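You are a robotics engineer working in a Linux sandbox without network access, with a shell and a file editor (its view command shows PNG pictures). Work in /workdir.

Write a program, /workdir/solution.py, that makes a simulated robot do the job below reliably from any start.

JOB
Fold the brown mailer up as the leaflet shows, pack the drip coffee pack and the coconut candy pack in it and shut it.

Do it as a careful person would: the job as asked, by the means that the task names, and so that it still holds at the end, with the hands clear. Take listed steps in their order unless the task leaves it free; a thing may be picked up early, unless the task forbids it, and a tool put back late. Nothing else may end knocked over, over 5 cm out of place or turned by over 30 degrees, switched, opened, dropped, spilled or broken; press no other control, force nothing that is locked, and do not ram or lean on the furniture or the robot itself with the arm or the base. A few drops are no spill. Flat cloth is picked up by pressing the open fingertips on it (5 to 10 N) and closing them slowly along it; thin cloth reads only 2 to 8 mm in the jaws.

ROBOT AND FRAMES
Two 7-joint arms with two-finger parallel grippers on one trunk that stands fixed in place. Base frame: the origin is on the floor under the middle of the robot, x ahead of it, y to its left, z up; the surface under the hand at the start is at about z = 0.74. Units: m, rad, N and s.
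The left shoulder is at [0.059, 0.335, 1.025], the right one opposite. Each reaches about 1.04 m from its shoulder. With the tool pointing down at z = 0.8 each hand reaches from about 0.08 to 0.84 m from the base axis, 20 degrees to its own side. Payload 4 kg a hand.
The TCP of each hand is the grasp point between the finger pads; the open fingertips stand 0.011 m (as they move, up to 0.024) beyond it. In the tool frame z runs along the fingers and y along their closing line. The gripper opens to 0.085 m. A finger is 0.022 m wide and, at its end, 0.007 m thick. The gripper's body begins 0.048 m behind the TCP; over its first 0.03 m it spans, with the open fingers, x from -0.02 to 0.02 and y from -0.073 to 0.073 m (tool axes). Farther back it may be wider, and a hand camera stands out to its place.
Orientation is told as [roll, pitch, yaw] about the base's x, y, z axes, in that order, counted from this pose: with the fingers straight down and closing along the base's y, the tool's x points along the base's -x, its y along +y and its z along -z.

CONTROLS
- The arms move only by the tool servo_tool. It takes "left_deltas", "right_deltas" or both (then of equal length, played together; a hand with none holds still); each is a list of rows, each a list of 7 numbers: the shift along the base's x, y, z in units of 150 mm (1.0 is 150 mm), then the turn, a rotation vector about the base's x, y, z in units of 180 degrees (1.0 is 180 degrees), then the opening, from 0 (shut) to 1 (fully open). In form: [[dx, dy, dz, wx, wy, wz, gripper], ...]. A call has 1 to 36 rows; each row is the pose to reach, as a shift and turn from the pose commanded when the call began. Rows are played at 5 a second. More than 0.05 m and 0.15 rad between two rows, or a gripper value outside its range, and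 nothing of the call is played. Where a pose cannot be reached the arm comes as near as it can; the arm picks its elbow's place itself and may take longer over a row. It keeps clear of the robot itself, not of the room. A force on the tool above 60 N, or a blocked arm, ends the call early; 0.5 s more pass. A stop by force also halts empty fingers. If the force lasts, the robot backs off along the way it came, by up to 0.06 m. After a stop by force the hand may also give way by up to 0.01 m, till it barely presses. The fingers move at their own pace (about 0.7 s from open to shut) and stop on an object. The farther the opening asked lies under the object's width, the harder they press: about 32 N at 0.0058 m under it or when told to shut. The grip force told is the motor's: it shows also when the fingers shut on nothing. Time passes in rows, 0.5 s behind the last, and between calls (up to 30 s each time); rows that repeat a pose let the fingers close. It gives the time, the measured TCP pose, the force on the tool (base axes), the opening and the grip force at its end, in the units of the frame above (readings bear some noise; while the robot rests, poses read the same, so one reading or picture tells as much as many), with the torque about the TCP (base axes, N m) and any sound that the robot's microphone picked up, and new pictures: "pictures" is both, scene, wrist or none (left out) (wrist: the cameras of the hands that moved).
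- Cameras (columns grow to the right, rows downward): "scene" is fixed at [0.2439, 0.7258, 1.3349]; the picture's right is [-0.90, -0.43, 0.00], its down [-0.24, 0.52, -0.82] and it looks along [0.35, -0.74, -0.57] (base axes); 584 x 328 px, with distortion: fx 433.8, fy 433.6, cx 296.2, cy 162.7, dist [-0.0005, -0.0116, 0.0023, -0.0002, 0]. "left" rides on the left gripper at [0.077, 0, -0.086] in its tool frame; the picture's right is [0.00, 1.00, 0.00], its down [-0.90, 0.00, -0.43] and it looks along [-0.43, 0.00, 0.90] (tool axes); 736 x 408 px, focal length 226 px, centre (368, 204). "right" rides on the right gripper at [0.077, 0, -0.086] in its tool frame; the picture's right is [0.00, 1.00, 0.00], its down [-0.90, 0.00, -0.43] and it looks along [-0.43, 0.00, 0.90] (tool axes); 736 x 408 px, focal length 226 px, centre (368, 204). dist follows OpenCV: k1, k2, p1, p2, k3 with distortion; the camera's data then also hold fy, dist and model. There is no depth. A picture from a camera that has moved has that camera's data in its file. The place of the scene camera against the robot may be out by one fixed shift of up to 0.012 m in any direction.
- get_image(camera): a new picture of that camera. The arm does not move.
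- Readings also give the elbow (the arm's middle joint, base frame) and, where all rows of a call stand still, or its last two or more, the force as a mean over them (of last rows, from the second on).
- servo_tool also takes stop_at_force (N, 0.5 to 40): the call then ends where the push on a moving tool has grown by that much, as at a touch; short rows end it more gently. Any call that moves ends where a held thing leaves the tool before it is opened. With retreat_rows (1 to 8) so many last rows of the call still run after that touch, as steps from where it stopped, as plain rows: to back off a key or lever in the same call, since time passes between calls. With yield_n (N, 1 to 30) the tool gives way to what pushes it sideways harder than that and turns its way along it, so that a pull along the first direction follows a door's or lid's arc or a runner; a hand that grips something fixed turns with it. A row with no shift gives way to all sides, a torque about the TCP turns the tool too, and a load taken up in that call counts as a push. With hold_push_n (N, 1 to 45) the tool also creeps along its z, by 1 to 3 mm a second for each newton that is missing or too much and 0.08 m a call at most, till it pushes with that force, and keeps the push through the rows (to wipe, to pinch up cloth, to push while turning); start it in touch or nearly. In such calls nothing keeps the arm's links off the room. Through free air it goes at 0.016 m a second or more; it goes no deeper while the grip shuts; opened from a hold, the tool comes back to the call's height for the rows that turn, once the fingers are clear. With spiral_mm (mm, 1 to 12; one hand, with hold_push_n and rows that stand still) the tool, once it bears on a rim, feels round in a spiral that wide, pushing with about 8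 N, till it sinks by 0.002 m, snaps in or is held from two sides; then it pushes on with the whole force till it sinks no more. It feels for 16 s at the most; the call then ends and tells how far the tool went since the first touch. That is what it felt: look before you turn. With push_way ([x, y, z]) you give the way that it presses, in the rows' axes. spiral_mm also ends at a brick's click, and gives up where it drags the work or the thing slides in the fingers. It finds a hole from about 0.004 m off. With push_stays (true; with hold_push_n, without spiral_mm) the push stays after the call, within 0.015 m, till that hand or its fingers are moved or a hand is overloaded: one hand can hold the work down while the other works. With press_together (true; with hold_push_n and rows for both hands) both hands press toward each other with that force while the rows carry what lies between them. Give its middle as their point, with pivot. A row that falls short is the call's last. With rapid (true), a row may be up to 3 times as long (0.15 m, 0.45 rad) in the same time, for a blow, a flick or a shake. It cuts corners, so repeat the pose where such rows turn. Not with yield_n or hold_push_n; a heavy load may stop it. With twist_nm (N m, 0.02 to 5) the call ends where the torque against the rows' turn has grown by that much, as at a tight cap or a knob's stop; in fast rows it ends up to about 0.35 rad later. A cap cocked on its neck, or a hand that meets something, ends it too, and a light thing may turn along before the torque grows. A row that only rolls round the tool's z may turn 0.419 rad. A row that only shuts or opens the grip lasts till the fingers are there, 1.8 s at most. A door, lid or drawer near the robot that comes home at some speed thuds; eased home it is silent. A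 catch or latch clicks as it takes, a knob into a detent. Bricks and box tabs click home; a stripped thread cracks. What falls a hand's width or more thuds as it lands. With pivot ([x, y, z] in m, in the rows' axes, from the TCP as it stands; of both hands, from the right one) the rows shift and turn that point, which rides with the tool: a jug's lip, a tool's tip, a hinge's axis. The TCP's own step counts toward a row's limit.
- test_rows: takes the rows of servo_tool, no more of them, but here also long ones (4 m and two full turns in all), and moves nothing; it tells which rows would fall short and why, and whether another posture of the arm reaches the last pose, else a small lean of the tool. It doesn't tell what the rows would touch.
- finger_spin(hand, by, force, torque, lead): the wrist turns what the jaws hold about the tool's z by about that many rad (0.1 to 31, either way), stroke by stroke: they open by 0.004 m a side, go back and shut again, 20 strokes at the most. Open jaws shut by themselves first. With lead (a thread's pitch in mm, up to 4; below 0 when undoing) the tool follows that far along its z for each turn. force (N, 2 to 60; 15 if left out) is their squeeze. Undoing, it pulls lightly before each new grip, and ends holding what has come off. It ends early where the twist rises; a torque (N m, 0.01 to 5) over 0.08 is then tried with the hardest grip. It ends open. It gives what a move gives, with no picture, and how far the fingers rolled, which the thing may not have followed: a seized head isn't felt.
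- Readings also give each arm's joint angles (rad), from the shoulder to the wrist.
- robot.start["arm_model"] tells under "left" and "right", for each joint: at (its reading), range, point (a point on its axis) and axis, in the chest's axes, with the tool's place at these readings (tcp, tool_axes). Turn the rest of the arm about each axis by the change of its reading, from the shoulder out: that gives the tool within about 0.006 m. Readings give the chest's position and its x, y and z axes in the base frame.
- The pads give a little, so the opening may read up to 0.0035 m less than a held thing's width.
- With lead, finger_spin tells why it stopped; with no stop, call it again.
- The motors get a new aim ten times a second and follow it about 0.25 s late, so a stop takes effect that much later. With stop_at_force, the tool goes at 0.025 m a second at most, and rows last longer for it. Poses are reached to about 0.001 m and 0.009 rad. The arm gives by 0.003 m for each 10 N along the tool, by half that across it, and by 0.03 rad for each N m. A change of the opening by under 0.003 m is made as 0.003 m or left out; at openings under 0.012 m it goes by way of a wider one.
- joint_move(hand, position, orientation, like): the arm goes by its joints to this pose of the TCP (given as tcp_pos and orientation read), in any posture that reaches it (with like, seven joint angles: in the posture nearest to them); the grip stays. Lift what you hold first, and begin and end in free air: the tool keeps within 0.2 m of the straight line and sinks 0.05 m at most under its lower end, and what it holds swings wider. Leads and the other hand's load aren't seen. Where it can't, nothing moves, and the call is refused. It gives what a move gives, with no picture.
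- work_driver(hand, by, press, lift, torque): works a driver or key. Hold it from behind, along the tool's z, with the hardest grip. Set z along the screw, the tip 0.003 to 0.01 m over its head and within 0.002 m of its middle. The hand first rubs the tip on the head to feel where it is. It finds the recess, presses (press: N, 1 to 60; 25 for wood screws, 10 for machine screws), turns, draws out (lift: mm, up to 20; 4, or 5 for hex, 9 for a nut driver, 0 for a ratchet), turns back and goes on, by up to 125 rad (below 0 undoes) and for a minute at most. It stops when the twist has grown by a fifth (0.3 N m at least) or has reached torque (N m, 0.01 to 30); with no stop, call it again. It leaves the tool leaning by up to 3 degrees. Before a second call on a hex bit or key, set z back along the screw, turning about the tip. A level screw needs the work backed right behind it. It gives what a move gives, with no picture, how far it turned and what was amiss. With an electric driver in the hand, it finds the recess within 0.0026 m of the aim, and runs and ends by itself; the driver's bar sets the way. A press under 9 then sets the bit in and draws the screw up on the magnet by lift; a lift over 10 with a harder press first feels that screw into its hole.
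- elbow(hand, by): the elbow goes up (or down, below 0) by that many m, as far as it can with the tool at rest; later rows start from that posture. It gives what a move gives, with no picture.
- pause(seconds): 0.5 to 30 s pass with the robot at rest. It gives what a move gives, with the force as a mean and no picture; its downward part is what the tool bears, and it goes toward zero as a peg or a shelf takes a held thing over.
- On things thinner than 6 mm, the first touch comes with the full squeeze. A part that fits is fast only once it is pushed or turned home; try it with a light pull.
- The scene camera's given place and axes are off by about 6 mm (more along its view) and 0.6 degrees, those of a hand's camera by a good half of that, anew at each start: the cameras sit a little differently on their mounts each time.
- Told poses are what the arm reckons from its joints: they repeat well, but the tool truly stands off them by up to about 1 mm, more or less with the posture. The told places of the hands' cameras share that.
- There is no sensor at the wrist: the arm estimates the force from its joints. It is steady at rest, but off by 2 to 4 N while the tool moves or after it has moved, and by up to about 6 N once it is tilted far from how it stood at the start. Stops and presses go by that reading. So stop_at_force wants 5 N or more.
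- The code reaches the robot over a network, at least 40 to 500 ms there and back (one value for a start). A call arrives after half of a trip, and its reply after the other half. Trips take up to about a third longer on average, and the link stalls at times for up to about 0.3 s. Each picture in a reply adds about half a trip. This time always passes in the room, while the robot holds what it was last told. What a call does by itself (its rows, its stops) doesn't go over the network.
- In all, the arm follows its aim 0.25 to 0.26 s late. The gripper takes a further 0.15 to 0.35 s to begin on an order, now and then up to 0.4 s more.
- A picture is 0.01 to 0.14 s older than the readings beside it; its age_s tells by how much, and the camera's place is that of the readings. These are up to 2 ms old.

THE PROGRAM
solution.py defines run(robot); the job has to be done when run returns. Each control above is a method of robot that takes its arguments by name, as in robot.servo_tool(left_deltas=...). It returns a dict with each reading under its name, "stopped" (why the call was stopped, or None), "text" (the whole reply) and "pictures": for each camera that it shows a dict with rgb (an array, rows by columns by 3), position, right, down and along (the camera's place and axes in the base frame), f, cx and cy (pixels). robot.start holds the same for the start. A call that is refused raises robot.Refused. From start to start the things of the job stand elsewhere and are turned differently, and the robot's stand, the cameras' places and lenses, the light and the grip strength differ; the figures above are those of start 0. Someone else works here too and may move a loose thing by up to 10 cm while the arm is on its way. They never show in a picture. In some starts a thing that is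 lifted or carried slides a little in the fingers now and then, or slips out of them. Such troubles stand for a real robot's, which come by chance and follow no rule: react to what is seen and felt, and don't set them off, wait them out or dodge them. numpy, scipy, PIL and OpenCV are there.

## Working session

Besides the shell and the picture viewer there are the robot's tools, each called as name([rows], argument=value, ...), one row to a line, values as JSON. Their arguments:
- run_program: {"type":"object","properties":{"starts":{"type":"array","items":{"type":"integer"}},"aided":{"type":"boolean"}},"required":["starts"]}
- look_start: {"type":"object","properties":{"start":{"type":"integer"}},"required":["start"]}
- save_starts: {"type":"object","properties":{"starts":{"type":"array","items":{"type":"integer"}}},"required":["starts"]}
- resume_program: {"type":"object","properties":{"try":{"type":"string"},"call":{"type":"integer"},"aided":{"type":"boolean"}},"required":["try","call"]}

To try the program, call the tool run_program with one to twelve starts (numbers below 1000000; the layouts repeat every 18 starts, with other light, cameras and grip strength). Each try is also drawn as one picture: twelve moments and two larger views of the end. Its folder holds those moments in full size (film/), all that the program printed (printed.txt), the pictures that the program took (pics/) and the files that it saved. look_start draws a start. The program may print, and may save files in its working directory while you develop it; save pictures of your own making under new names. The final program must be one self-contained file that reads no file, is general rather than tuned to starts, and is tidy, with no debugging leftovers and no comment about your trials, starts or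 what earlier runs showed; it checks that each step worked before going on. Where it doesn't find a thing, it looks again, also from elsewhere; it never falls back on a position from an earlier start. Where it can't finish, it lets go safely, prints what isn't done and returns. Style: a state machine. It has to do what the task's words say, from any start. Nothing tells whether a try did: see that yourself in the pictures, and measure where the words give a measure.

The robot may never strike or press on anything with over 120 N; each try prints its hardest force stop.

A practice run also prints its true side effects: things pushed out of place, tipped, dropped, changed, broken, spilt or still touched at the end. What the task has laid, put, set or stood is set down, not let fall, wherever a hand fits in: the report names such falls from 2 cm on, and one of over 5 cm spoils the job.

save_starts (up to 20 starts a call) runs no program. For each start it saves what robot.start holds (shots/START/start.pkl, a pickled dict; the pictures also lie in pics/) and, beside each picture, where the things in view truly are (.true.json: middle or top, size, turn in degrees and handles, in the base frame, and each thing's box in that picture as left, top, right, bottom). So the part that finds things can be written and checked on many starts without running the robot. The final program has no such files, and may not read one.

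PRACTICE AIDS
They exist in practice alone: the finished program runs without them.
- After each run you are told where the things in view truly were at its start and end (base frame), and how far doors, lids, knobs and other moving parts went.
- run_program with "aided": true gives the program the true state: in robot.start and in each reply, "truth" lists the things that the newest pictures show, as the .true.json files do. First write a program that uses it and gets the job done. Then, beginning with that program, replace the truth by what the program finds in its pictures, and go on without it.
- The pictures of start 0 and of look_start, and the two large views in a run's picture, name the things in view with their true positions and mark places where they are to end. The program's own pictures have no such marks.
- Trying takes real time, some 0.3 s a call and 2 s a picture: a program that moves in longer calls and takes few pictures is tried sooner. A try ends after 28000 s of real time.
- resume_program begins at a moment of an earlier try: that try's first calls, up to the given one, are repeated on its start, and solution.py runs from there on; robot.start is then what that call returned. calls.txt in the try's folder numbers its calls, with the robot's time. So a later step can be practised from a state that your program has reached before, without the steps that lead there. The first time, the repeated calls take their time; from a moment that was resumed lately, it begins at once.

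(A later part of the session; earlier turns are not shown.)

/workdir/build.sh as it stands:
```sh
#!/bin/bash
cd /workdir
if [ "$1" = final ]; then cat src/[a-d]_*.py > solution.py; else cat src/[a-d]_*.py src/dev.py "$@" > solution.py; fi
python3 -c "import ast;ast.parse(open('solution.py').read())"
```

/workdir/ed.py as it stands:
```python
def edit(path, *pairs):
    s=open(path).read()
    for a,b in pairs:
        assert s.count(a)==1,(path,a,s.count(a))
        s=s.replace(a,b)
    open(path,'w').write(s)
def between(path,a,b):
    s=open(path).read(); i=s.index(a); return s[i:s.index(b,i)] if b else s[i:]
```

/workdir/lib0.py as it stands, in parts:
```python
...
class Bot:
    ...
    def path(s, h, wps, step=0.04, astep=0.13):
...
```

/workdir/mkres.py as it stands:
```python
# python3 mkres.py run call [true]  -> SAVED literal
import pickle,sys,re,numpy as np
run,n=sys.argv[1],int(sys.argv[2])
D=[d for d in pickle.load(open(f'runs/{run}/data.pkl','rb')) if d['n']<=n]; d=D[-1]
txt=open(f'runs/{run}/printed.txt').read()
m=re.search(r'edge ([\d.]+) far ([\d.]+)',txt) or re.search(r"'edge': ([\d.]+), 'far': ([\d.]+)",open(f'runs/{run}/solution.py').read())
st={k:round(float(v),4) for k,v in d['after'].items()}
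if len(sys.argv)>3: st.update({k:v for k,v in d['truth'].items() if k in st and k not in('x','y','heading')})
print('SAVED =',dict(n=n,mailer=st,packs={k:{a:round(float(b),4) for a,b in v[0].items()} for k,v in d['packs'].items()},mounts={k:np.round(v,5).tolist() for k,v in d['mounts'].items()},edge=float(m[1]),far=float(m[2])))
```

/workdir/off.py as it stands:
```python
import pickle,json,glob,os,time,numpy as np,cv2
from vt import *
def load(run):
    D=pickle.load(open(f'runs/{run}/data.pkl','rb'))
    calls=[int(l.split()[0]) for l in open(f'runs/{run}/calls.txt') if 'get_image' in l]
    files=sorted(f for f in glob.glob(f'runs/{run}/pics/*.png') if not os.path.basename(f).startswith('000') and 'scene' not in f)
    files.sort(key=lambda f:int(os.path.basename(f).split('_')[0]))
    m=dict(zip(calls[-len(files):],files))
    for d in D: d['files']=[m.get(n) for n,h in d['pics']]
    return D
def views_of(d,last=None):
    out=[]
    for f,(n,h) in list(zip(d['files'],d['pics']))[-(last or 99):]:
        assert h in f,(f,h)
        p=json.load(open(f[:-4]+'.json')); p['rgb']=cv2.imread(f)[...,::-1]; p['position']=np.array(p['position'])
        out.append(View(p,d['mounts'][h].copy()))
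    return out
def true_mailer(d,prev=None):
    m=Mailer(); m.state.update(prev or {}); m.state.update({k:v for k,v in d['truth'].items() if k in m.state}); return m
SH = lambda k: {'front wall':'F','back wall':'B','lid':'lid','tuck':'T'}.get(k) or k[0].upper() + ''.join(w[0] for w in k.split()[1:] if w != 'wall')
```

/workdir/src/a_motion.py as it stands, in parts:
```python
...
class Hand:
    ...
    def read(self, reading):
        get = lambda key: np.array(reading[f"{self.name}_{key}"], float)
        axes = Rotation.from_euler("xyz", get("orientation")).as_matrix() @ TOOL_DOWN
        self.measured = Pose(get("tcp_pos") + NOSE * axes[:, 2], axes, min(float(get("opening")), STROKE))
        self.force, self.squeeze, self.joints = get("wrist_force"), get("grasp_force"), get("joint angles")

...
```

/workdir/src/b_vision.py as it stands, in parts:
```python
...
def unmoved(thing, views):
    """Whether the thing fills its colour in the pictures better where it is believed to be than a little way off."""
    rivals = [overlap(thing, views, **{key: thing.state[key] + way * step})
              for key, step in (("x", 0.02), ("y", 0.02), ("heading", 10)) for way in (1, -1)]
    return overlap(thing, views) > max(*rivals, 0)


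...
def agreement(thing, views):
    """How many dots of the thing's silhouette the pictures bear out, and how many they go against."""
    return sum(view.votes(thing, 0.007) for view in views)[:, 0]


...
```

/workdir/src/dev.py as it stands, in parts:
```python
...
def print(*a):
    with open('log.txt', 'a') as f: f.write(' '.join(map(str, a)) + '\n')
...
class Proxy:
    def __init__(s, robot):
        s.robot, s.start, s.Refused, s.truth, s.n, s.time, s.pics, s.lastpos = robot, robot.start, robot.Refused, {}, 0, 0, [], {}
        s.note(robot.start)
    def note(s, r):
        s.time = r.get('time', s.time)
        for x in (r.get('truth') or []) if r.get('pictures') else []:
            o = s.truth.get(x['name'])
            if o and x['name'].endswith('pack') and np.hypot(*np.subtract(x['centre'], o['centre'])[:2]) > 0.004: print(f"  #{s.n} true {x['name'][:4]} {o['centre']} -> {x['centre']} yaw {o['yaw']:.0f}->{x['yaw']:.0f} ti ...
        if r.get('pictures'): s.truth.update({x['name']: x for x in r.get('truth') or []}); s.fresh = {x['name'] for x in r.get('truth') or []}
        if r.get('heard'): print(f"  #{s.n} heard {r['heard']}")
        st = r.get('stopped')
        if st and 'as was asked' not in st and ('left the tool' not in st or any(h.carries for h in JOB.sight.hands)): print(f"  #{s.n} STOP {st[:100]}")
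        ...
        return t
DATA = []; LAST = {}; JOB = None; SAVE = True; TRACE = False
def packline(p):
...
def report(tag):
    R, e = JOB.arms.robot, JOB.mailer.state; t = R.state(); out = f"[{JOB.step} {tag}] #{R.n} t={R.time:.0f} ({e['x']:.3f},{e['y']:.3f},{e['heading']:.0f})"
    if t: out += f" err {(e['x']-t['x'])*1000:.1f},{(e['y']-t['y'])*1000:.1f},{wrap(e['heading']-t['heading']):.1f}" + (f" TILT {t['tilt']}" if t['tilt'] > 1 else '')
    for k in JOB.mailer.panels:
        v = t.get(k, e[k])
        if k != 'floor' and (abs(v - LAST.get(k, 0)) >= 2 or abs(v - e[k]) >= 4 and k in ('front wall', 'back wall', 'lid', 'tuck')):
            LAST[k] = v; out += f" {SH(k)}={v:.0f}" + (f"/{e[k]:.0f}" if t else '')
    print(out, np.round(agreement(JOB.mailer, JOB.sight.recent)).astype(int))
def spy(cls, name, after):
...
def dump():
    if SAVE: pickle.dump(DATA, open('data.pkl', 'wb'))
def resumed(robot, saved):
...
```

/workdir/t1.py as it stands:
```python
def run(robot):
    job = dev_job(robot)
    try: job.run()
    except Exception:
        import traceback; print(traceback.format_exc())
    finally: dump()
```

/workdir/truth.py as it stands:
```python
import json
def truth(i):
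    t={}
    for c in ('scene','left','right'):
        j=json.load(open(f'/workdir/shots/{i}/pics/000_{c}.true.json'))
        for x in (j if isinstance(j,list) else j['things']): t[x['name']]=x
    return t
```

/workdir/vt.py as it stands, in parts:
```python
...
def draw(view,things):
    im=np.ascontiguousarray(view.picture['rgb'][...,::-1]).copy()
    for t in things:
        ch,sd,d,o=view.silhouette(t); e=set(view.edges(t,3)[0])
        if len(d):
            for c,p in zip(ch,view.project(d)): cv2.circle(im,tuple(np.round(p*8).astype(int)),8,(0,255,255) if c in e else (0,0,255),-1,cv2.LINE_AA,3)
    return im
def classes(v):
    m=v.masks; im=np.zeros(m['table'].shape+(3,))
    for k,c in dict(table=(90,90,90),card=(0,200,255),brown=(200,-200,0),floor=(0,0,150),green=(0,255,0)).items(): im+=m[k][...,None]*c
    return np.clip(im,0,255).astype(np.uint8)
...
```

```bash
cd /workdir && time python3 dry.py 5 && cat kin.py
```

```text
survey         t=    9 err=0 margin=0.50(l6) j6=1.35 gap=281 low=343 stand=385
clear_table    t=   42 err=0 margin=0.50(l6) j6=0.98 gap=299 low=100 stand=302
clear_table    t=   42 err=0 margin=9.00 j6=9.00 gap=9000 low=9000 stand=9000
place_blank    t=   64 err=0 margin=0.38(l7) j6=0.60 gap=79 low=96 stand=260
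place_blank    t=   80 err=0 margin=0.59(r6) j6=0.71 gap=181 low=96 stand=291
place_blank    t=   96 err=0 margin=0.57(r6) j6=0.69 gap=174 low=96 stand=279
place_blank    t=   96 err=0 margin=9.00 j6=9.00 gap=9000 low=9000 stand=9000
back_wall      t=  188 err=0 margin=0.53(r6) j6=0.51 gap=39 low=12 stand=245
back_wall      t=  188 err=0 margin=9.00 j6=9.00 gap=9000 low=9000 stand=9000
front_wall     t=  260 err=0 margin=0.10(l6) j6=0.97 gap=13 low=10 stand=192
front_wall     t=  260 err=0 margin=9.00 j6=9.00 gap=9000 low=9000 stand=9000
ears           t=  260 err=0 margin=9.00 j6=9.00 gap=9000 low=9000 stand=9000
place_box      t=  283 err=0 margin=0.58(r6) j6=0.99 gap=91 low=129 stand=298
ears           t=  339 err=0 margin=0.36(r6) j6=0.61 gap=70 low=44 stand=286
ears           t=  394 err=0 margin=0.49(l6) j6=0.56 gap=70 low=44 stand=219
ears           t=  394 err=0 margin=9.00 j6=9.00 gap=9000 low=9000 stand=9000
sides          t=  475 err=0 margin=0.65(r6) j6=0.61 gap=33 low=24 stand=265
sides          t=  546 err=0 margin=0.65(l6) j6=0.51 gap=33 low=24 stand=153
sides          t=  546 err=0 margin=9.00 j6=9.00 gap=9000 low=9000 stand=9000
pack           t=  581 err=0 margin=0.57(l7) j6=0.92 gap=126 low=104 stand=254
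pack           t=  616 err=0 margin=0.54(r6) j6=0.89 gap=126 low=105 stand=293
pack           t=  616 err=0 margin=9.00 j6=9.00 gap=9000 low=9000 stand=9000
flaps          t=  678 err=0 margin=0.33(l2) j6=0.61 gap=31 low=88 stand=-23
flaps          t=  724 err=0 margin=0.00(r7) j6=0.51 gap=31 low=88 stand=190
flaps          t=  724 err=0 margin=9.00 j6=9.00 gap=9000 low=9000 stand=9000
shut           t=  811 err=0 margin=0.31(l2) j6=0.73 gap=70 low=61 stand=80
shut           t=  811 err=0 margin=9.00 j6=9.00 gap=9000 low=9000 stand=9000
import numpy as np
from scipy.spatial.transform import Rotation as Rot
def skew(a): return np.array([[0,-a[2],a[1]],[a[2],0,-a[0]],[-a[1],a[0],0]])
def logR(R):
    v=np.array([R[2,1]-R[1,2],R[0,2]-R[2,0],R[1,0]-R[0,1]])/2; s=np.linalg.norm(v); c=(np.trace(R)-1)/2
    if c<-0.9: return Rot.from_matrix(R).as_rotvec()
    return v if s<1e-9 else v*np.arctan2(s,c)/s
class Arm:
    def __init__(s,m,chest):
        s.at=np.array(m['at']);s.lim=np.array(m['range']);s.pt=np.array(m['point'])+chest
        s.ax=np.array(m['axis']);s.ax/=np.linalg.norm(s.ax,axis=1)[:,None]
        s.K=[skew(a) for a in s.ax];s.K2=[k@k for k in s.K]
        s.tcp=np.array(m['tcp'])+chest;s.R=Rot.from_matrix(np.array(m['tool_axes']).T).as_matrix()
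    def fk(s,q):
        R=np.eye(3);t=np.zeros(3);P=np.zeros((7,3));A=np.zeros((7,3))
        for i in range(7):
            P[i]=R@s.pt[i]+t;A[i]=R@s.ax[i];d=q[i]-s.at[i]
            R=R@(np.eye(3)+np.sin(d)*s.K[i]+(1-np.cos(d))*s.K2[i]);t=P[i]-R@s.pt[i]
        return R@s.tcp+t,R@s.R,P,A
    def ik(s,q,p,R,it=30,w=0.3):
        q=np.array(q,float)
        for _ in range(it):
            p0,Q,P,A=s.fk(q);e=np.r_[p-p0,w*logR(R@Q.T)]
            if np.linalg.norm(e)<2e-4:break
            J=np.vstack([np.cross(A,p0-P).T,w*A.T])
            for _ in range(3):
                dq=J.T@np.linalg.solve(J@J.T+1e-4*np.eye(6),e)
                hit=((q+dq<s.lim[:,0])|(q+dq>s.lim[:,1]))&((q<=s.lim[:,0]+1e-6)|(q>=s.lim[:,1]-1e-6))
                if not hit.any():break
                J[:,hit]=0
            q=np.clip(q+dq*min(1,0.3/max(abs(dq).max(),1e-9)),s.lim[:,0],s.lim[:,1])
        return q,np.linalg.norm(e)
real	0m4.272s
user	0m4.404s
sys	0m0.044s
```

```bash
cd /workdir && python3 - <<'E'
from ed import *
edit('src/dev.py',
("""        s.time = r.get('time', s.time)
""","""        s.time = r.get('time', s.time)
        for h in ('left', 'right'):
            if h + '_joint angles' in r:
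                q = np.array(r[h + '_joint angles']); lim = np.array(LIM[h]); m = np.minimum(q - lim[:, 0], lim[:, 1] - q)
                if m.min() < s.margin[0]: s.margin = (m.min(), f'{h[0]}{m.argmin() + 1}')
                s.elbow = min(s.elbow, r[h + '_elbow'][2]); JOINTS.append((s.n, h, q, r[h + '_elbow']))
"""),
("""        s.note(robot.start)
""","""        s.margin, s.elbow = (9, ''), 9
        LIM.update({h: robot.start['arm_model'][h]['range'] for h in ('left', 'right')} if 'arm_model' in robot.start else dict.fromkeys(('left', 'right'), [[-9, 9]] * 7))
        s.note(robot.start)
"""),
("DATA = []; LAST = {};","LIM = {}; JOINTS = []; DATA = []; LAST = {};"),
("""    print(out, np.round(agreement""","""    if R.margin[0] < 0.3: out += f" MARGIN {R.margin[1]} {R.margin[0]:.2f}"
    if R.elbow < 1.1: out += f" ELBOW {R.elbow:.2f}"
    R.margin, R.elbow = (9, ''), 9
    print(out, np.round(agreement"""),
("""    if SAVE: pickle.dump(DATA, open('data.pkl', 'wb'))""","""    if SAVE: pickle.dump(DATA, open('data.pkl', 'wb')); pickle.dump(JOINTS, open('joints.pkl', 'wb'))"""))
edit('mkres.py',("txt=open(f'runs/{run}/printed.txt').read()","import os\ntxt=open(f'runs/{run}/'+('log.txt' if os.path.exists(f'runs/{run}/log.txt') else 'printed.txt')).read()"))
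E
./build.sh t1.py
```

```text
(no output)
```

run_program(starts=[5,2,4,6], aided=true)

```text
start 5: the program ran to its end; ended at 774 s after 304 calls; force stops 1, the hardest at 60 N; side effects: none; picture: runs/043_start5/film.png
truly, at the start (base frame, m): brown mailer middle [0.684, 0.091, 0.741], turned 100.0 degrees; drip coffee pack middle [0.831, 0.37, 0.749], turned -80.0 degrees; brown mailer inside top [0.68, 0.091, 0.743], turned 100.0 degrees; coconut candy pack middle [0.674, -0.327, 0.749], turned -98.0 degrees; brown mailer right lid wing middle [0.482, 0.167, 0.741], turned to 0.0 degrees (shut 90.0, open 0.0); brown mailer right back ear middle [0.572, 0.195, 0.741], turned to 0.0 degrees (shut 90.0, open 0.0); brown mailer right inner wall middle [0.648, 0.287, 0.741], turned to 0.0 degrees (shut 90.0, open 0.0); brown mailer right wall top middle [0.655, 0.254, 0.741], turned to 0.0 degrees (shut 90.0, open 0.0); brown mailer right outer wall middle [0.661, 0.219, 0.741], turned to 0.0 degrees (shut 90.0, open 0.0); brown mailer lid middle [0.502, 0.059, 0.741], turned to -0.0 degrees (shut 90.0, open 0.0); brown mailer back wall middle [0.592, 0.075, 0.741], turned to -0.0 degrees (shut 90.0, open 0.0); brown mailer tuck flap middle [0.416, 0.043, 0.741], turned to -0.0 degrees (shut 90.0, open 0.0); brown mailer left lid wing middle [0.521, -0.05, 0.741], turned to 0.0 degrees (shut 90.0, open 0.0); brown mailer right front ear middle [0.752, 0.228, 0.741], turned to -0.0 degrees (shut 90.0, open 0.0); brown mailer left back ear middle [0.616, -0.045, 0.741], turned to 0.0 degrees (shut 90.0, open 0.0); brown mailer front wall middle [0.775, 0.108, 0.741], turned to 0.0 degrees (shut 90.0, open 0.0)
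truly, at the end (base frame, m): brown mailer middle [0.559, 0.001, 0.741], turned 90.0 degrees; drip coffee pack middle [0.839, 0.371, 0.749], turned -81.0 degrees; brown mailer inside top [0.555, 0.001, 0.743], turned 90.0 degrees; coconut candy pack middle [0.722, -0.325, 0.749], turned -98.0 degrees; brown mailer right lid wing middle [0.486, 0.112, 0.864], turned to 0.1 degrees (shut 90.0, open 0.0); brown mailer left lid wing middle [0.487, -0.109, 0.864], turned to 0.2 degrees (shut 90.0, open 0.0); brown mailer tuck flap middle [0.471, 0.001, 0.95], turned to -1.1 degrees (shut 90.0, open 0.0); brown mailer right wall top middle [0.559, 0.097, 0.805], turned to 82.2 degrees (shut 90.0, open 0.0); brown mailer left wall top middle [0.559, -0.094, 0.805], turned to 81.2 degrees (shut 90.0, open 0.0); brown mailer lid middle [0.487, 0.001, 0.864], turned to -9.4 degrees (shut 90.0, open 0.0); brown mailer right outer wall middle [0.559, 0.1, 0.773], turned to 89.6 degrees (shut 90.0, open 0.0); brown mailer right inner wall middle [0.559, 0.093, 0.774], turned to 97.1 degrees (shut 90.0, open 0.0); brown mailer left outer wall middle [0.559, -0.097, 0.773], turned to 89.6 degrees (shut 90.0, open 0.0); brown mailer left inner wall middle [0.559, -0.09, 0.775], turned to 98.1 degrees (shut 90.0, open 0.0); brown mailer back wall middle [0.498, 0.001, 0.773], turned to 89.3 degrees (shut 90.0, open 0.0); brown mailer front wall middle [0.621, 0.001, 0.773], turned to 89.4 degrees (shut 90.0, open 0.0)
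truly, parts that move: brown mailer right lid wing turns from 90 (shut) to 0 (open) degrees: 0 at the start, 0 to 0.1 on the way, 0.1 at the end; brown mailer right back ear turns from 90 (shut) to 0 (open) degrees: 0 at the start, -47.1 to 150.2 on the way, 89.5 at the end; brown mailer right inner wall turns from 90 (shut) to 0 (open) degrees: 0 at the start, 0 to 99.1 on the way, 97.1 at the end; brown mailer right wall top turns from 90 (shut) to 0 (open) degrees: 0 at the start, 0 to 99.4 on the way, 82.2 at the end; brown mailer right outer wall turns from 90 (shut) to 0 (open) degrees: 0 at the start, 0 to 90.4 on the way, 89.6 at the end; brown mailer lid turns from 90 (shut) to 0 (open) degrees: -0 at the start, -23.8 to 10.1 on the way, -9.4 at the end; brown mailer back wall turns from 90 (shut) to 0 (open) degrees: -0 at the start, -0 to 151.5 on the way, 89.3 at the end; brown mailer tuck flap turns from 90 (shut) to 0 (open) degrees: -0 at the start, -1.1 to 3.1 on the way, -1.1 at the end

start 2: the program ran to its end; ended at 895 s after 327 calls; force stops 0; side effects: none; picture: runs/043_start2/film.png
truly, at the start (base frame, m): brown mailer middle [0.596, 0.067, 0.741], turned -117.0 degrees; drip coffee pack middle [0.669, 0.404, 0.749], turned 27.0 degrees; brown mailer inside top [0.599, 0.065, 0.743], turned -117.0 degrees; coconut candy pack middle [0.694, -0.306, 0.749], turned -105.0 degrees; brown mailer left front ear middle [0.57, 0.217, 0.741], turned to -0.0 degrees (shut 90.0, open 0.0); brown mailer left wall top middle [0.671, 0.213, 0.741], turned to 0.0 degrees (shut 90.0, open 0.0); brown mailer left inner wall middle [0.687, 0.244, 0.741], turned to 0.0 degrees (shut 90.0, open 0.0); brown mailer left outer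 wall middle [0.655, 0.182, 0.741], turned to 0.0 degrees (shut 90.0, open 0.0); brown mailer front wall middle [0.513, 0.109, 0.741], turned to 0.0 degrees (shut 90.0, open 0.0); brown mailer left back ear middle [0.733, 0.133, 0.741], turned to 0.0 degrees (shut 90.0, open 0.0); brown mailer right inner wall middle [0.504, -0.11, 0.741], turned to 0.0 degrees (shut 90.0, open 0.0); brown mailer right wall top middle [0.52, -0.08, 0.741], turned to 0.0 degrees (shut 90.0, open 0.0); brown mailer right outer wall middle [0.536, -0.049, 0.741], turned to 0.0 degrees (shut 90.0, open 0.0); brown mailer right front ear middle [0.458, 0.0, 0.741], turned to -0.0 degrees (shut 90.0, open 0.0); brown mailer back wall middle [0.678, 0.024, 0.741], turned to -0.0 degrees (shut 90.0, open 0.0); brown mailer right back ear middle [0.621, -0.084, 0.741], turned to 0.0 degrees (shut 90.0, open 0.0)
truly, at the end (base frame, m): brown mailer left wall top middle [0.519, -0.095, 0.805], turned to 81.1 degrees (shut 90.0, open 0.0); brown mailer right wall top middle [0.516, 0.095, 0.805], turned to 81.2 degrees (shut 90.0, open 0.0); brown mailer left outer wall middle [0.519, -0.099, 0.773], turned to 89.6 degrees (shut 90.0, open 0.0); brown mailer left lid wing middle [0.519, -0.082, 0.779], turned to 101.8 degrees (shut 90.0, open 0.0); brown mailer right outer wall middle [0.516, 0.098, 0.773], turned to 89.6 degrees (shut 90.0, open 0.0); brown mailer right lid wing middle [0.516, 0.082, 0.779], turned to 101.8 degrees (shut 90.0, open 0.0); brown mailer left inner wall middle [0.519, -0.091, 0.775], turned to 98.1 degrees (shut 90.0, open 0.0); brown mailer right inner wall middle [0.516, 0.091, 0.775], turned to 98.0 degrees (shut 90.0, open 0.0); brown mailer lid middle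 [0.518, 0.0, 0.802], turned to 91.0 degrees (shut 90.0, open 0.0); brown mailer back wall middle [0.457, -0.001, 0.773], turned to 91.2 degrees (shut 90.0, open 0.0); brown mailer front wall middle [0.58, 0.001, 0.773], turned to 89.2 degrees (shut 90.0, open 0.0)
truly, parts that move: brown mailer left front ear turns from 90 (shut) to 0 (open) degrees: -0 at the start, -48.9 to 152.2 on the way, 89.5 at the end; brown mailer left wall top turns from 90 (shut) to 0 (open) degrees: 0 at the start, 0 to 98.7 on the way, 81.1 at the end; brown mailer left inner wall turns from 90 (shut) to 0 (open) degrees: 0 at the start, 0 to 109 on the way, 98.1 at the end; brown mailer left outer wall turns from 90 (shut) to 0 (open) degrees: 0 at the start, 0 to 90.4 on the way, 89.6 at the end; brown mailer front wall turns from 90 (shut) to 0 (open) degrees: 0 at the start, 0 to 152.1 on the way, 89.2 at the end; brown mailer left back ear turns from 90 (shut) to 0 (open) degrees: 0 at the start, -55 to 149.5 on the way, 89.6 at the end; brown mailer right inner wall turns from 90 (shut) to 0 (open) degrees: 0 at the start, 0 to 109.3 on the way, 98 at the end; brown mailer right wall top turns from 90 (shut) to 0 (open) degrees: 0 at the start, -0.1 to 98.4 on the way, 81.2 at the end

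start 4: the program ran to its end; ended at 202 s after 99 calls; force stops 0; side effects: none; picture: runs/043_start4/film.png
truly, at the start (base frame, m): brown mailer middle [0.529, 0.026, 0.741], turned -83.0 degrees; drip coffee pack middle [0.764, 0.338, 0.749], turned -179.0 degrees; brown mailer inside top [0.533, 0.026, 0.743], turned -83.0 degrees; coconut candy pack middle [0.688, -0.233, 0.749], turned -152.0 degrees; brown mailer right inner wall middle [0.555, -0.172, 0.741], turned to 0.0 degrees (shut 90.0, open 0.0); brown mailer right wall top middle [0.55, -0.138, 0.741], turned to 0.0 degrees (shut 90.0, open 0.0); brown mailer right front ear middle [0.454, -0.108, 0.741], turned to -0.0 degrees (shut 90.0, open 0.0); brown mailer right outer wall middle [0.546, -0.103, 0.741], turned to 0.0 degrees (shut 90.0, open 0.0); brown mailer right back ear middle [0.636, -0.084, 0.741], turned to 0.0 degrees (shut 90.0, open 0.0); brown mailer front wall middle [0.437, 0.014, 0.741], turned to 0.0 degrees (shut 90.0, open 0.0); brown mailer right lid wing middle [0.727, -0.06, 0.741], turned to 0.0 degrees (shut 90.0, open 0.0); brown mailer back wall middle [0.621, 0.038, 0.741], turned to -0.0 degrees (shut 90.0, open 0.0); brown mailer lid middle [0.712, 0.049, 0.741], turned to -0.0 degrees (shut 90.0, open 0.0); brown mailer left front ear middle [0.422, 0.135, 0.741], turned to -0.0 degrees (shut 90.0, open 0.0)
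truly, at the end (base frame, m): brown mailer middle [0.534, 0.011, 0.742], turned -43.0 degrees; drip coffee pack middle [0.764, 0.338, 0.749], turned -179.0 degrees; brown mailer inside top [0.536, 0.014, 0.743], turned -43.0 degrees; coconut candy pack middle [0.688, -0.233, 0.749], turned -152.0 degrees; brown mailer front wall middle [0.47, -0.056, 0.742], turned to 0.0 degrees (shut 90.0, open 0.0); brown mailer right front ear middle [0.56, -0.139, 0.742], turned to -0.0 degrees (shut 90.0, open 0.0); brown mailer left back ear middle [0.507, 0.162, 0.742], turned to 0.1 degrees (shut 90.0, open 0.0); brown mailer left lid wing middle [0.58, 0.222, 0.742], turned to 0.0 degrees (shut 90.0, open 0.0); brown mailer left inner wall middle [0.389, 0.148, 0.742], turned to -0.0 degrees (shut 90.0, open 0.0); brown mailer left wall top middle [0.413, 0.124, 0.742], turned to -0.0 degrees (shut 90.0, open 0.0); brown mailer left front ear middle [0.382, 0.028, 0.742], turned to 0.1 degrees (shut 90.0, open 0.0); brown mailer right outer wall middle [0.628, -0.078, 0.742], turned to 0.0 degrees (shut 90.0, open 0.0); brown mailer left outer wall middle [0.439, 0.1, 0.742], turned to 0.0 degrees (shut 90.0, open 0.0); brown mailer right wall top middle [0.654, -0.102, 0.742], turned to 0.0 degrees (shut 90.0, open 0.0); brown mailer right inner wall middle [0.679, -0.125, 0.742], turned to -0.0 degrees (shut 90.0, open 0.0); brown mailer lid middle [0.66, 0.146, 0.741], turned to 0.0 degrees (shut 90.0, open 0.0)
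truly, parts that move: brown mailer right inner wall turns from 90 (shut) to 0 (open) degrees: 0 at the start, 0 to 0 on the way, -0 at the end; brown mailer right wall top turns from 90 (shut) to 0 (open) degrees: 0 at the start, 0 to 0 on the way, 0 at the end; brown mailer right front ear turns from 90 (shut) to 0 (open) degrees: -0 at the start, -0 to -0 on the way, -0 at the end; brown mailer right outer wall turns from 90 (shut) to 0 (open) degrees: 0 at the start, 0 to 0 on the way, 0 at the end; brown mailer right back ear turns from 90 (shut) to 0 (open) degrees: 0 at the start, 0 to 0.1 on the way, 0.1 at the end; brown mailer front wall turns from 90 (shut) to 0 (open) degrees: 0 at the start, 0 to 0 on the way, 0 at the end; brown mailer right lid wing turns from 90 (shut) to 0 (open) degrees: 0 at the start, 0 to 0.1 on the way, 0.1 at the end; brown mailer back wall turns from 90 (shut) to 0 (open) degrees: -0 at the start, -0 to -0 on the way, -0 at the end

start 6: the program ran to its end; ended at 961 s after 404 calls; force stops 0; side effects: none; picture: runs/043_start6/film.png
truly, at the start (base frame, m): brown mailer middle [0.493, -0.008, 0.741], turned -64.0 degrees; drip coffee pack middle [0.657, 0.293, 0.749], turned -121.0 degrees; brown mailer inside top [0.497, -0.007, 0.743], turned -64.0 degrees; coconut candy pack middle [0.687, -0.194, 0.749], turned 61.0 degrees; brown mailer right front ear middle [0.465, -0.159, 0.741], turned to -0.0 degrees (shut 90.0, open 0.0); brown mailer right wall top middle [0.566, -0.156, 0.741], turned to 0.0 degrees (shut 90.0, open 0.0); brown mailer right outer wall middle [0.55, -0.125, 0.741], turned to 0.0 degrees (shut 90.0, open 0.0); brown mailer right inner wall middle [0.581,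 -0.187, 0.741], turned to 0.0 degrees (shut 90.0, open 0.0); brown mailer left back ear middle [0.522, 0.142, 0.741], turned to 0.0 degrees (shut 90.0, open 0.0); brown mailer left inner wall middle [0.406, 0.171, 0.741], turned to 0.0 degrees (shut 90.0, open 0.0); brown mailer left wall top middle [0.421, 0.14, 0.741], turned to 0.0 degrees (shut 90.0, open 0.0); brown mailer left lid wing middle [0.611, 0.172, 0.741], turned to 0.0 degrees (shut 90.0, open 0.0); brown mailer left outer wall middle [0.436, 0.108, 0.741], turned to 0.0 degrees (shut 90.0, open 0.0); brown mailer right back ear middle [0.629, -0.078, 0.741], turned to 0.0 degrees (shut 90.0, open 0.0); brown mailer front wall middle [0.41, -0.049, 0.741], turned to 0.0 degrees (shut 90.0, open 0.0); brown mailer back wall middle [0.577, 0.033, 0.741], turned to -0.0 degrees (shut 90.0, open 0.0)
truly, at the end (base frame, m): brown mailer middle [0.501, 0.002, 0.741], turned 90.0 degrees; drip coffee pack middle [0.501, 0.004, 0.752], turned -90.0 degrees; brown mailer inside top [0.497, 0.002, 0.743], turned 90.0 degrees; coconut candy pack middle [0.722, -0.234, 0.749], turned 61.0 degrees; brown mailer right lid wing middle [0.425, 0.112, 0.864], turned to 0.1 degrees (shut 90.0, open 0.0); brown mailer left lid wing middle [0.425, -0.109, 0.864], turned to 0.1 degrees (shut 90.0, open 0.0); brown mailer tuck flap middle [0.405, 0.002, 0.948], turned to -0.9 degrees (shut 90.0, open 0.0); brown mailer right wall top middle [0.501, 0.097, 0.805], turned to 80.7 degrees (shut 90.0, open 0.0); brown mailer left wall top middle [0.501, -0.093, 0.805], turned to 81.0 degrees (shut 90.0, open 0.0); brown mailer lid middle [0.425, 0.002, 0.863], turned to -12.4 degrees (shut 90.0, open 0.0); brown mailer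 right outer wall middle [0.501, 0.1, 0.773], turned to 89.6 degrees (shut 90.0, open 0.0); brown mailer right inner wall middle [0.501, 0.093, 0.775], turned to 98.6 degrees (shut 90.0, open 0.0); brown mailer left outer wall middle [0.501, -0.097, 0.773], turned to 89.6 degrees (shut 90.0, open 0.0); brown mailer left inner wall middle [0.501, -0.09, 0.775], turned to 98.3 degrees (shut 90.0, open 0.0); brown mailer back wall middle [0.439, 0.002, 0.773], turned to 89.3 degrees (shut 90.0, open 0.0); brown mailer front wall middle [0.562, 0.002, 0.773], turned to 89.9 degrees (shut 90.0, open 0.0)
truly, parts that move: brown mailer right front ear turns from 90 (shut) to 0 (open) degrees: -0 at the start, -46.6 to 151.8 on the way, 89.6 at the end; brown mailer right wall top turns from 90 (shut) to 0 (open) degrees: 0 at the start, 0 to 99.2 on the way, 80.7 at the end; brown mailer right outer wall turns from 90 (shut) to 0 (open) degrees: 0 at the start, 0 to 90.4 on the way, 89.6 at the end; brown mailer right inner wall turns from 90 (shut) to 0 (open) degrees: 0 at the start, 0 to 109.9 on the way, 98.6 at the end; brown mailer left back ear turns from 90 (shut) to 0 (open) degrees: 0 at the start, -55.9 to 146.4 on the way, 89.5 at the end; brown mailer left inner wall turns from 90 (shut) to 0 (open) degrees: 0 at the start, 0 to 109 on the way, 98.3 at the end; brown mailer left wall top turns from 90 (shut) to 0 (open) degrees: 0 at the start, 0 to 98.3 on the way, 81 at the end; brown mailer left lid wing turns from 90 (shut) to 0 (open) degrees: 0 at the start, 0 to 0.1 on the way, 0.1 at the end
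```

```bash
cd /workdir; for s in 5 4 6; do echo == $s; cat runs/043_start$s/log.txt | cut -c1-170 | awk 'NR<=70'; done
```

```text
== 5
   drip (0.830,0.369,99) err [-1. -1.] -1 [233   8] 
   coco (0.673,-0.327,82) err [-1.  0.] -0 [260  19] 
[survey survey] #8 t=9 (0.683,0.091,190) err -1.1,0.1,0.3 [539   1]
  edge 0.464 far 0.986 mounts [array([ 1.3,  0.6,  1.2,  0.5, -0.2, -0.6]), array([-0.9, -1. , -0.6,  1.5, -0.4,  0.4])]
   coco (0.673,-0.326,82) err [-1.  1.] -0 [174   4] 
   grip 49.3 18.7
   grip 49.3 19.4
   rest 1.7
  #19 true coco [0.674, -0.327, 0.749] -> [0.722, -0.325, 0.749] yaw -98->-98 tilt 0
   coco (0.720,-0.324,82) err [-2.  1.] 0 [261  25] 
  #31 STOP stopped in row 14 (right hand): the force on the tool passed its limit at 60 N (the readings are fro
laying the blank straight: stopped in row 14 (right hand): the force on the tool passed its limit at 60 N (the readings are from after the stop); the commanded pose is no
[place_blank look] #36 t=77 (0.672,0.059,155) err -1.0,-1.1,-0.5 [576   4]
[place_blank look] #48 t=96 (0.643,0.005,113) err -1.6,-0.6,0.1 [568   7]
[place_blank look] #60 t=113 (0.616,0.002,95) err -1.4,-0.3,-0.4 [587   1]
[back_wall look] #92 t=206 (0.617,0.000,94) err -0.3,0.1,0.0 F=26/25 B=89/88 lid=-10/-9 Lbe=-25/-26 Rbe=-25/-27 [460   8]
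[front_wall look] #107 t=283 (0.610,-0.000,94) err -0.6,-1.3,0.5 F=89/90 Lfe=-21/-23 Rfe=-21/-21 MARGIN l6 0.23 [536  10]
[ears look] #117 t=306 (0.559,0.001,180) err -0.5,-1.3,-0.1 [494  19]
[ears look] #137 t=365 (0.559,0.002,180) err -0.8,-0.4,-0.1 F=89/82 B=86/82 Lfe=87/87 Lbe=86/87 [525  21]
[ears look] #157 t=420 (0.559,0.001,180) err -1.0,-0.4,-0.1 F=84/82 B=82/83 Rfe=87/88 Rbe=88/87 ELBOW 1.04 [510  17]
  #187 heard click, click
[sides look] #197 t=504 (0.559,0.001,180) err 0.1,-1.5,-0.1 F=90/88 B=89/88 Lo=90/88 Lt=81/76 Li=98/100 Lfe=90/81 Lbe=90/80 [538  16]
  #221 heard click, click
[sides look] #232 t=579 (0.559,0.001,180) err 0.3,-0.5,-0.1 Ro=90/87 Rt=82/75 Ri=97/100 ELBOW 1.04 [574  18]
   drip (0.830,0.368,100) err [-1. -2.] -0 [166   9] 
   grip 46.9 0.3
packing: the drip coffee pack isn't between the fingers
[pack look] #241 t=603 (0.559,0.000,180) err 0.3,-0.7,0.0 Rfe=90/90 ELBOW 1.10 [536  14]
   drip (0.832,0.368,100) err [-0. -2.] -0 [167   9] 
   grip 47.5 0.6
packing: the drip coffee pack isn't between the fingers
[pack look] #250 t=627 (0.559,0.001,180) err 0.5,-0.3,0.0 [581  13]
   drip (0.832,0.368,100) err [-1. -2.] 0 [164   9] 
   grip 47.5 0.2
packing: the drip coffee pack isn't between the fingers
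[pack look] #259 t=651 (0.560,0.001,180) err 0.6,0.1,-0.1 [516  15]
   drip (0.833,0.368,100) err [-1. -2.] 0 [169   9] 
   grip 47.5 0.8
packing: the drip coffee pack isn't between the fingers
[pack look] #268 t=677 (0.559,0.000,180) err 0.4,-0.8,-0.1 [527  14]
   drip (0.835,0.368,100) err [-0. -2.] 0 [170   5] 
   grip 47.5 0.1
packing: the drip coffee pack isn't between the fingers
[pack look] #277 t=701 (0.560,0.001,180) err 0.7,0.1,-0.1 [491  16]
   drip (0.836,0.368,100) err [-0. -2.] 0 [168   9] 
   grip 47.3 0.0
packing: the drip coffee pack isn't between the fingers
[pack look] #286 t=726 (0.560,0.001,180) err 0.6,-0.2,-0.1 [560  16]
   drip (0.837,0.368,100) err [-0. -3.] -0 [170   8] 
   grip 47.3 0.1
packing: the drip coffee pack isn't between the fingers
[pack look] #295 t=750 (0.560,0.001,180) err 0.5,-0.4,-0.1 [540  15]
   drip (0.838,0.369,100) err [-1. -2.] -0 [168   9] 
   grip 47.5 0.1
packing: the drip coffee pack isn't between the fingers
[pack look] #304 t=774 (0.559,0.001,180) err 0.4,-0.4,-0.0 [579  14]
Not done: packing, the lid's flaps, shutting the lid
== 4
   drip (0.764,0.337,2) err [ 0. -1.] 1 [224   8] 
   coco (0.689,-0.234,27) err [ 1. -1.] -1 [450  34] 
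[survey survey] #9 t=17 (0.529,0.025,7) err 0.4,-1.1,0.4 [574   4]
  edge 0.368 far 0.866 mounts [array([-0.3, -1.4, -0.2,  0.1,  0.9, -0.1]), array([-1. , -0.1, -0.5,  1.4,  0.8, -1.7])]
[place_blank look!++] #27 t=50 (0.533,0.003,73) err -1.2,-8.5,26.4 [ 25 449]
laying the blank straight: the mailer isn't to be seen in the shape it should have
[place_blank look!++] #36 t=66 (0.533,0.003,73) err -1.2,-8.5,26.4 [ 24 451]
laying the blank straight: the mailer isn't to be seen in the shape it should have
[place_blank look!++] #45 t=85 (0.533,0.003,73) err -1.2,-8.5,26.4 [ 22 455]
laying the blank straight: the mailer isn't to be seen in the shape it should have
[place_blank look!++] #54 t=103 (0.533,0.003,73) err -1.2,-8.5,26.4 [ 23 452]
laying the blank straight: the mailer isn't to be seen in the shape it should have
[place_blank look!++] #63 t=123 (0.533,0.003,73) err -1.2,-8.5,26.4 [ 22 453]
laying the blank straight: the mailer isn't to be seen in the shape it should have
[place_blank look!++] #72 t=143 (0.533,0.003,73) err -1.2,-8.5,26.4 [ 24 448]
laying the blank straight: the mailer isn't to be seen in the shape it should have
[place_blank look!++] #81 t=162 (0.533,0.003,73) err -1.2,-8.5,26.4 [ 24 452]
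laying the blank straight: the mailer isn't to be seen in the shape it should have
[place_blank look!++] #90 t=180 (0.533,0.003,73) err -1.2,-8.5,26.4 [ 24 452]
laying the blank straight: the mailer isn't to be seen in the shape it should have
[place_blank look!++] #99 t=200 (0.533,0.003,73) err -1.2,-8.5,26.4 [ 24 450]
laying the blank straight: the mailer isn't to be seen in the shape it should have
Not done: laying the blank straight, the back wall, the front wall, the ears, the side walls, packing, the lid's flaps, shutting the lid
== 6
   drip (0.658,0.291,59) err [ 1. -2.] 0 [357   8] 
   coco (0.686,-0.195,61) err [-1. -1.] -0 [470  16] 
[survey survey] #8 t=10 (0.494,-0.010,26) err 0.7,-1.5,-0.2 [609   3]
  edge 0.320 far 0.830 mounts [array([ 0.5, -0.2,  0.7,  0.8, -0.5,  0.4]), array([-0.2, -0.1,  0.5,  0.8, -0.3, -1.8])]
   drip (0.658,0.292,59) err [ 1. -1.] -0 [182   3] 
   grip 51.2 12.2
   grip 51.2 12.4
   rest 0.7
  #19 true drip [0.657, 0.293, 0.749] -> [0.699, 0.355, 0.749] yaw -121->-121 tilt 0
   drip (0.700,0.353,59) err [ 1. -2.] 0 [334  10] 
   coco (0.686,-0.194,61) err [-1. -0.] 0 [175   0] 
   grip 49.2 14.8
   grip 49.2 15.5
   rest 2.0
  #34 true coco [0.687, -0.194, 0.749] -> [0.722, -0.234, 0.749] yaw 61->61 tilt 0
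   coco (0.722,-0.234,60) err [-0. -0.] -1 [375  25] 
[place_blank look] #50 t=100 (0.545,-0.002,78) err -0.5,-1.6,-0.2 [609   2]
[place_blank look] #62 t=117 (0.551,0.000,88) err 0.5,-0.8,0.1 [611   1]
[back_wall look] #94 t=212 (0.551,-0.004,87) err -0.1,-1.7,-0.5 F=25/25 B=90/90 lid=-12/-12 Lbe=-31/-32 Rbe=-31/-32 [481   6]
[front_wall look] #110 t=289 (0.545,-0.003,88) err 0.7,-1.6,-0.2 F=90/89 Lfe=-25/-24 Rfe=-25/-24 [555   6]
[ears look] #120 t=315 (0.501,-0.002,180) err 0.2,-2.1,0.0 B=89/82 [538  24]
[ears look] #140 t=372 (0.501,-0.001,180) err 0.1,-2.2,0.1 F=90/84 B=83/80 Lfe=87/87 Lbe=85/88 [549  19]
[ears look] #160 t=432 (0.501,-0.003,180) err 0.9,-1.8,0.1 F=85/82 B=80/83 Rfe=89/88 Rbe=88/87 [532  25]
  #193 heard click, click
[sides look] #199 t=523 (0.501,-0.003,180) err 1.1,-3.2,0.3 F=91/89 B=90/88 Lo=90/88 Lt=81/76 Li=98/100 Lfe=90/81 Lbe=90/80 [566  12]
  #227 heard click, click
[sides look] #233 t=596 (0.501,-0.003,180) err 0.2,-2.3,0.4 B=88/88 Ro=90/88 Rt=81/74 Ri=99/100 [607  18]
   drip (0.700,0.354,59) err [ 1. -1.] 0 [176   2] 
   grip 51.2 14.6
  #240 true drip [0.699, 0.355, 0.749] -> [0.529, 0.208, 0.776] yaw -121->-90 tilt 0
   grip 50.8 14.7
   grip 50.8 14.6
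   rest 3.1
  #246 true drip [0.529, 0.208, 0.776] -> [0.517, -0.001, 0.88] yaw -90->-90 tilt 0
[pack confirm -6145!] #246 t=625 (0.501,-0.003,180) err -14.8,-3.3,0.4 F=88/88 [ 2 83]
packing: the mailer is no longer where it was
  #248 heard thud
  #249 true drip [0.517, -0.001, 0.88] -> [0.477, 0.095, 0.752] yaw -90->-88 tilt 0
[pack look] #250 t=632 (0.478,0.092,182) err 1.5,-1.5,-0.1 [453  23]
[pack confirm 474] #255 t=644 (0.478,0.092,182) err -0.5,-1.5,-0.1 [198  13]
  #259 true drip [0.479, 0.095, 0.752] -> [0.501, 0.004, 0.752] yaw -88->-90 tilt 0
[pack look] #260 t=655 (0.501,-0.000,180) err 0.2,-2.1,0.1 [565  18]
   drip (0.700,0.354,59) err [199. 350.] -31 [  0 188] NO
   drip (0.548,-0.570,156) err [  47. -574.] 66 [ 3 16] NO
   drip (0.626,-0.624,12) err [ 125. -628.] -78 [ 0 18] NO
   drip (0.602,-0.655,12) err [ 101. -659.] -78 [ 4 43] NO
packing: the drip coffee pack is nowhere to be seen
[pack look] #284 t=704 (0.501,0.000,180) err 0.4,-1.9,0.1 MARGIN r6 0.18 [525  17]
   drip (0.635,-0.656,-0) err [ 134. -660.] 90 [99 88] NO
   drip (0.560,-0.588,156) err [  59. -592.] 66 [ 1 14] NO
   drip (0.506,-0.653,0) err [   5. -657.] -90 [ 1 32] NO
   drip (0.600,-0.652,168) err [  99. -656.] 78 [ 4 24] NO
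packing: the drip coffee pack is nowhere to be seen
[pack look] #308 t=754 (0.501,0.000,180) err 0.3,-1.7,0.0 MARGIN r6 0.18 [574  16]
   drip (0.737,-0.661,0) err [ 236. -665.] -90 [33 70] NO
   drip (0.560,-0.588,144) err [  59. -592.] 54 [ 0 16] NO
   drip (0.506,-0.655,0) err [   5. -659.] -90 [ 2 30] NO
   drip (0.606,-0.656,168) err [ 105. -660.] 78 [ 4 24] NO
packing: the drip coffee pack is nowhere to be seen
[pack look] #332 t=803 (0.501,0.000,180) err 0.5,-1.7,0.0 MARGIN r6 0.17 [555  17]
   drip (0.526,-0.520,143) err [  25. -524.] 53 [79 94] NO
   drip (0.548,-0.576,156) err [  47. -580.] 66 [ 2 14] NO
   drip (0.739,-0.651,168) err [ 238. -655.] 78 [ 1 25] NO
   drip (0.606,-0.656,24) err [ 105. -660.] -66 [ 3 56] NO
packing: the drip coffee pack is nowhere to be seen
[pack look] #356 t=854 (0.501,0.001,180) err 0.4,-1.4,0.1 MARGIN r6 0.16 [559  18]
   drip (0.588,-0.654,-0) err [  87. -658.] 90 [108  65] NO
   drip (0.554,-0.582,144) err [  53. -586.] 54 [ 1 14] NO
   drip (0.744,-0.659,169) err [ 243. -663.] 79 [ 3 17] NO
   drip (0.602,-0.659,156) err [ 101. -663.] 66 [ 2 24] NO
```

```bash
cd /workdir && cat vt.py | head -50; cat > o1.py <<'E'
from off import *
D=load('043_start4')
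d=D[3]; print(d['kind'],d['n'],d['truth']['x'],d['truth']['y'],d['truth']['heading'])
V=views_of(d)
m=true_mailer(d)
print([np.round(agreement(m,V[i:i+2])) for i in (0,2,4)],[unmoved(m,V[i:i+2]) for i in (0,2,4)])
cv2.imwrite('v.png',np.vstack([np.hstack([draw(v,[m]) for v in V[:2]]),np.hstack([classes(v) for v in V[:2]])]))
E
python3 o1.py
```

```text
import pickle,time,numpy as np,cv2
from truth import truth
G={}
exec(''.join(open(f'/workdir/src/{n}.py').read() for n in ('a_motion','b_model','b_vision')),G); globals().update(G)
def draw(view,things):
    im=np.ascontiguousarray(view.picture['rgb'][...,::-1]).copy()
    for t in things:
        ch,sd,d,o=view.silhouette(t); e=set(view.edges(t,3)[0])
        if len(d):
            for c,p in zip(ch,view.project(d)): cv2.circle(im,tuple(np.round(p*8).astype(int)),8,(0,255,255) if c in e else (0,0,255),-1,cv2.LINE_AA,3)
    return im
def classes(v):
    m=v.masks; im=np.zeros(m['table'].shape+(3,))
    for k,c in dict(table=(90,90,90),card=(0,200,255),brown=(200,-200,0),floor=(0,0,150),green=(0,255,0)).items(): im+=m[k][...,None]*c
    return np.clip(im,0,255).astype(np.uint8)
if __name__=='__main__':
    ims=[]
    for i in range(18):
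        s=pickle.load(open(f'shots/{i}/start.pkl','rb')); t=truth(i); t0=time.time()
        views=[View(s['pictures'][c],np.zeros(6)) for c in ('left','right')]
        tb=Table(views); m=Mailer(); search(m,views,tb.top,range(0,360,6)); t1=time.time(); fit(m,views,PLACE); T=t['brown mailer']
        out=f"{i} e={tb.edge:.3f} f={tb.far:.3f} {t1-t0:.1f}s {time.time()-t1:.1f}s d={np.round((m.frame.origin[:2]-T['centre'][:2])*1000,1)} {wrap(m.state['heading']-T['yaw']-90):.1f} {agreement(m,views).round()}"
        packs=[Pack('drip coffee pack','brown',.115,.052,.019),Pack('coconut candy pack','green',.1,.05,.018)]
        for p in packs:
            t1=time.time(); search(p,views,tb.top,range(0,180,12)); fit(p,views,PLACE); T=t[p.name]
            out+=f" | {time.time()-t1:.1f}s {np.round((p.frame.origin[:2]-T['centre'][:2])*1000,0)} {wrap(2*(p.state['heading']-T['yaw']))/2:.0f} {agreement(p,views).round()}"
        print(out)
        if i in (0,4,12): ims+= [np.hstack([draw(views[1],[m]+packs),classes(views[1])])]
    cv2.imwrite('v/m.png',np.vstack(ims))
confirm 12 0.529 0.026 7.0Traceback (most recent call last):
  File "/workdir/o1.py", line 6, in <module>
    print([np.round(agreement(m,V[i:i+2])) for i in (0,2,4)],[unmoved(m,V[i:i+2]) for i in (0,2,4)])
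                    ~~~~~~~~~^^^^^^^^^^^^
  File "<string>", line 597, in agreement
TypeError: 'int' object is not subscriptable
```

```bash
cd /workdir && sed -i 's/d=D\[3\]/d=D[4]/' o1.py && python3 o1.py
```

```text
find_mailer 27 0.534 0.011 47.0
[array([300., 146.], dtype=float32), array([300., 166.], dtype=float32), array([305., 153.], dtype=float32)] [np.True_, np.True_, np.True_]
```

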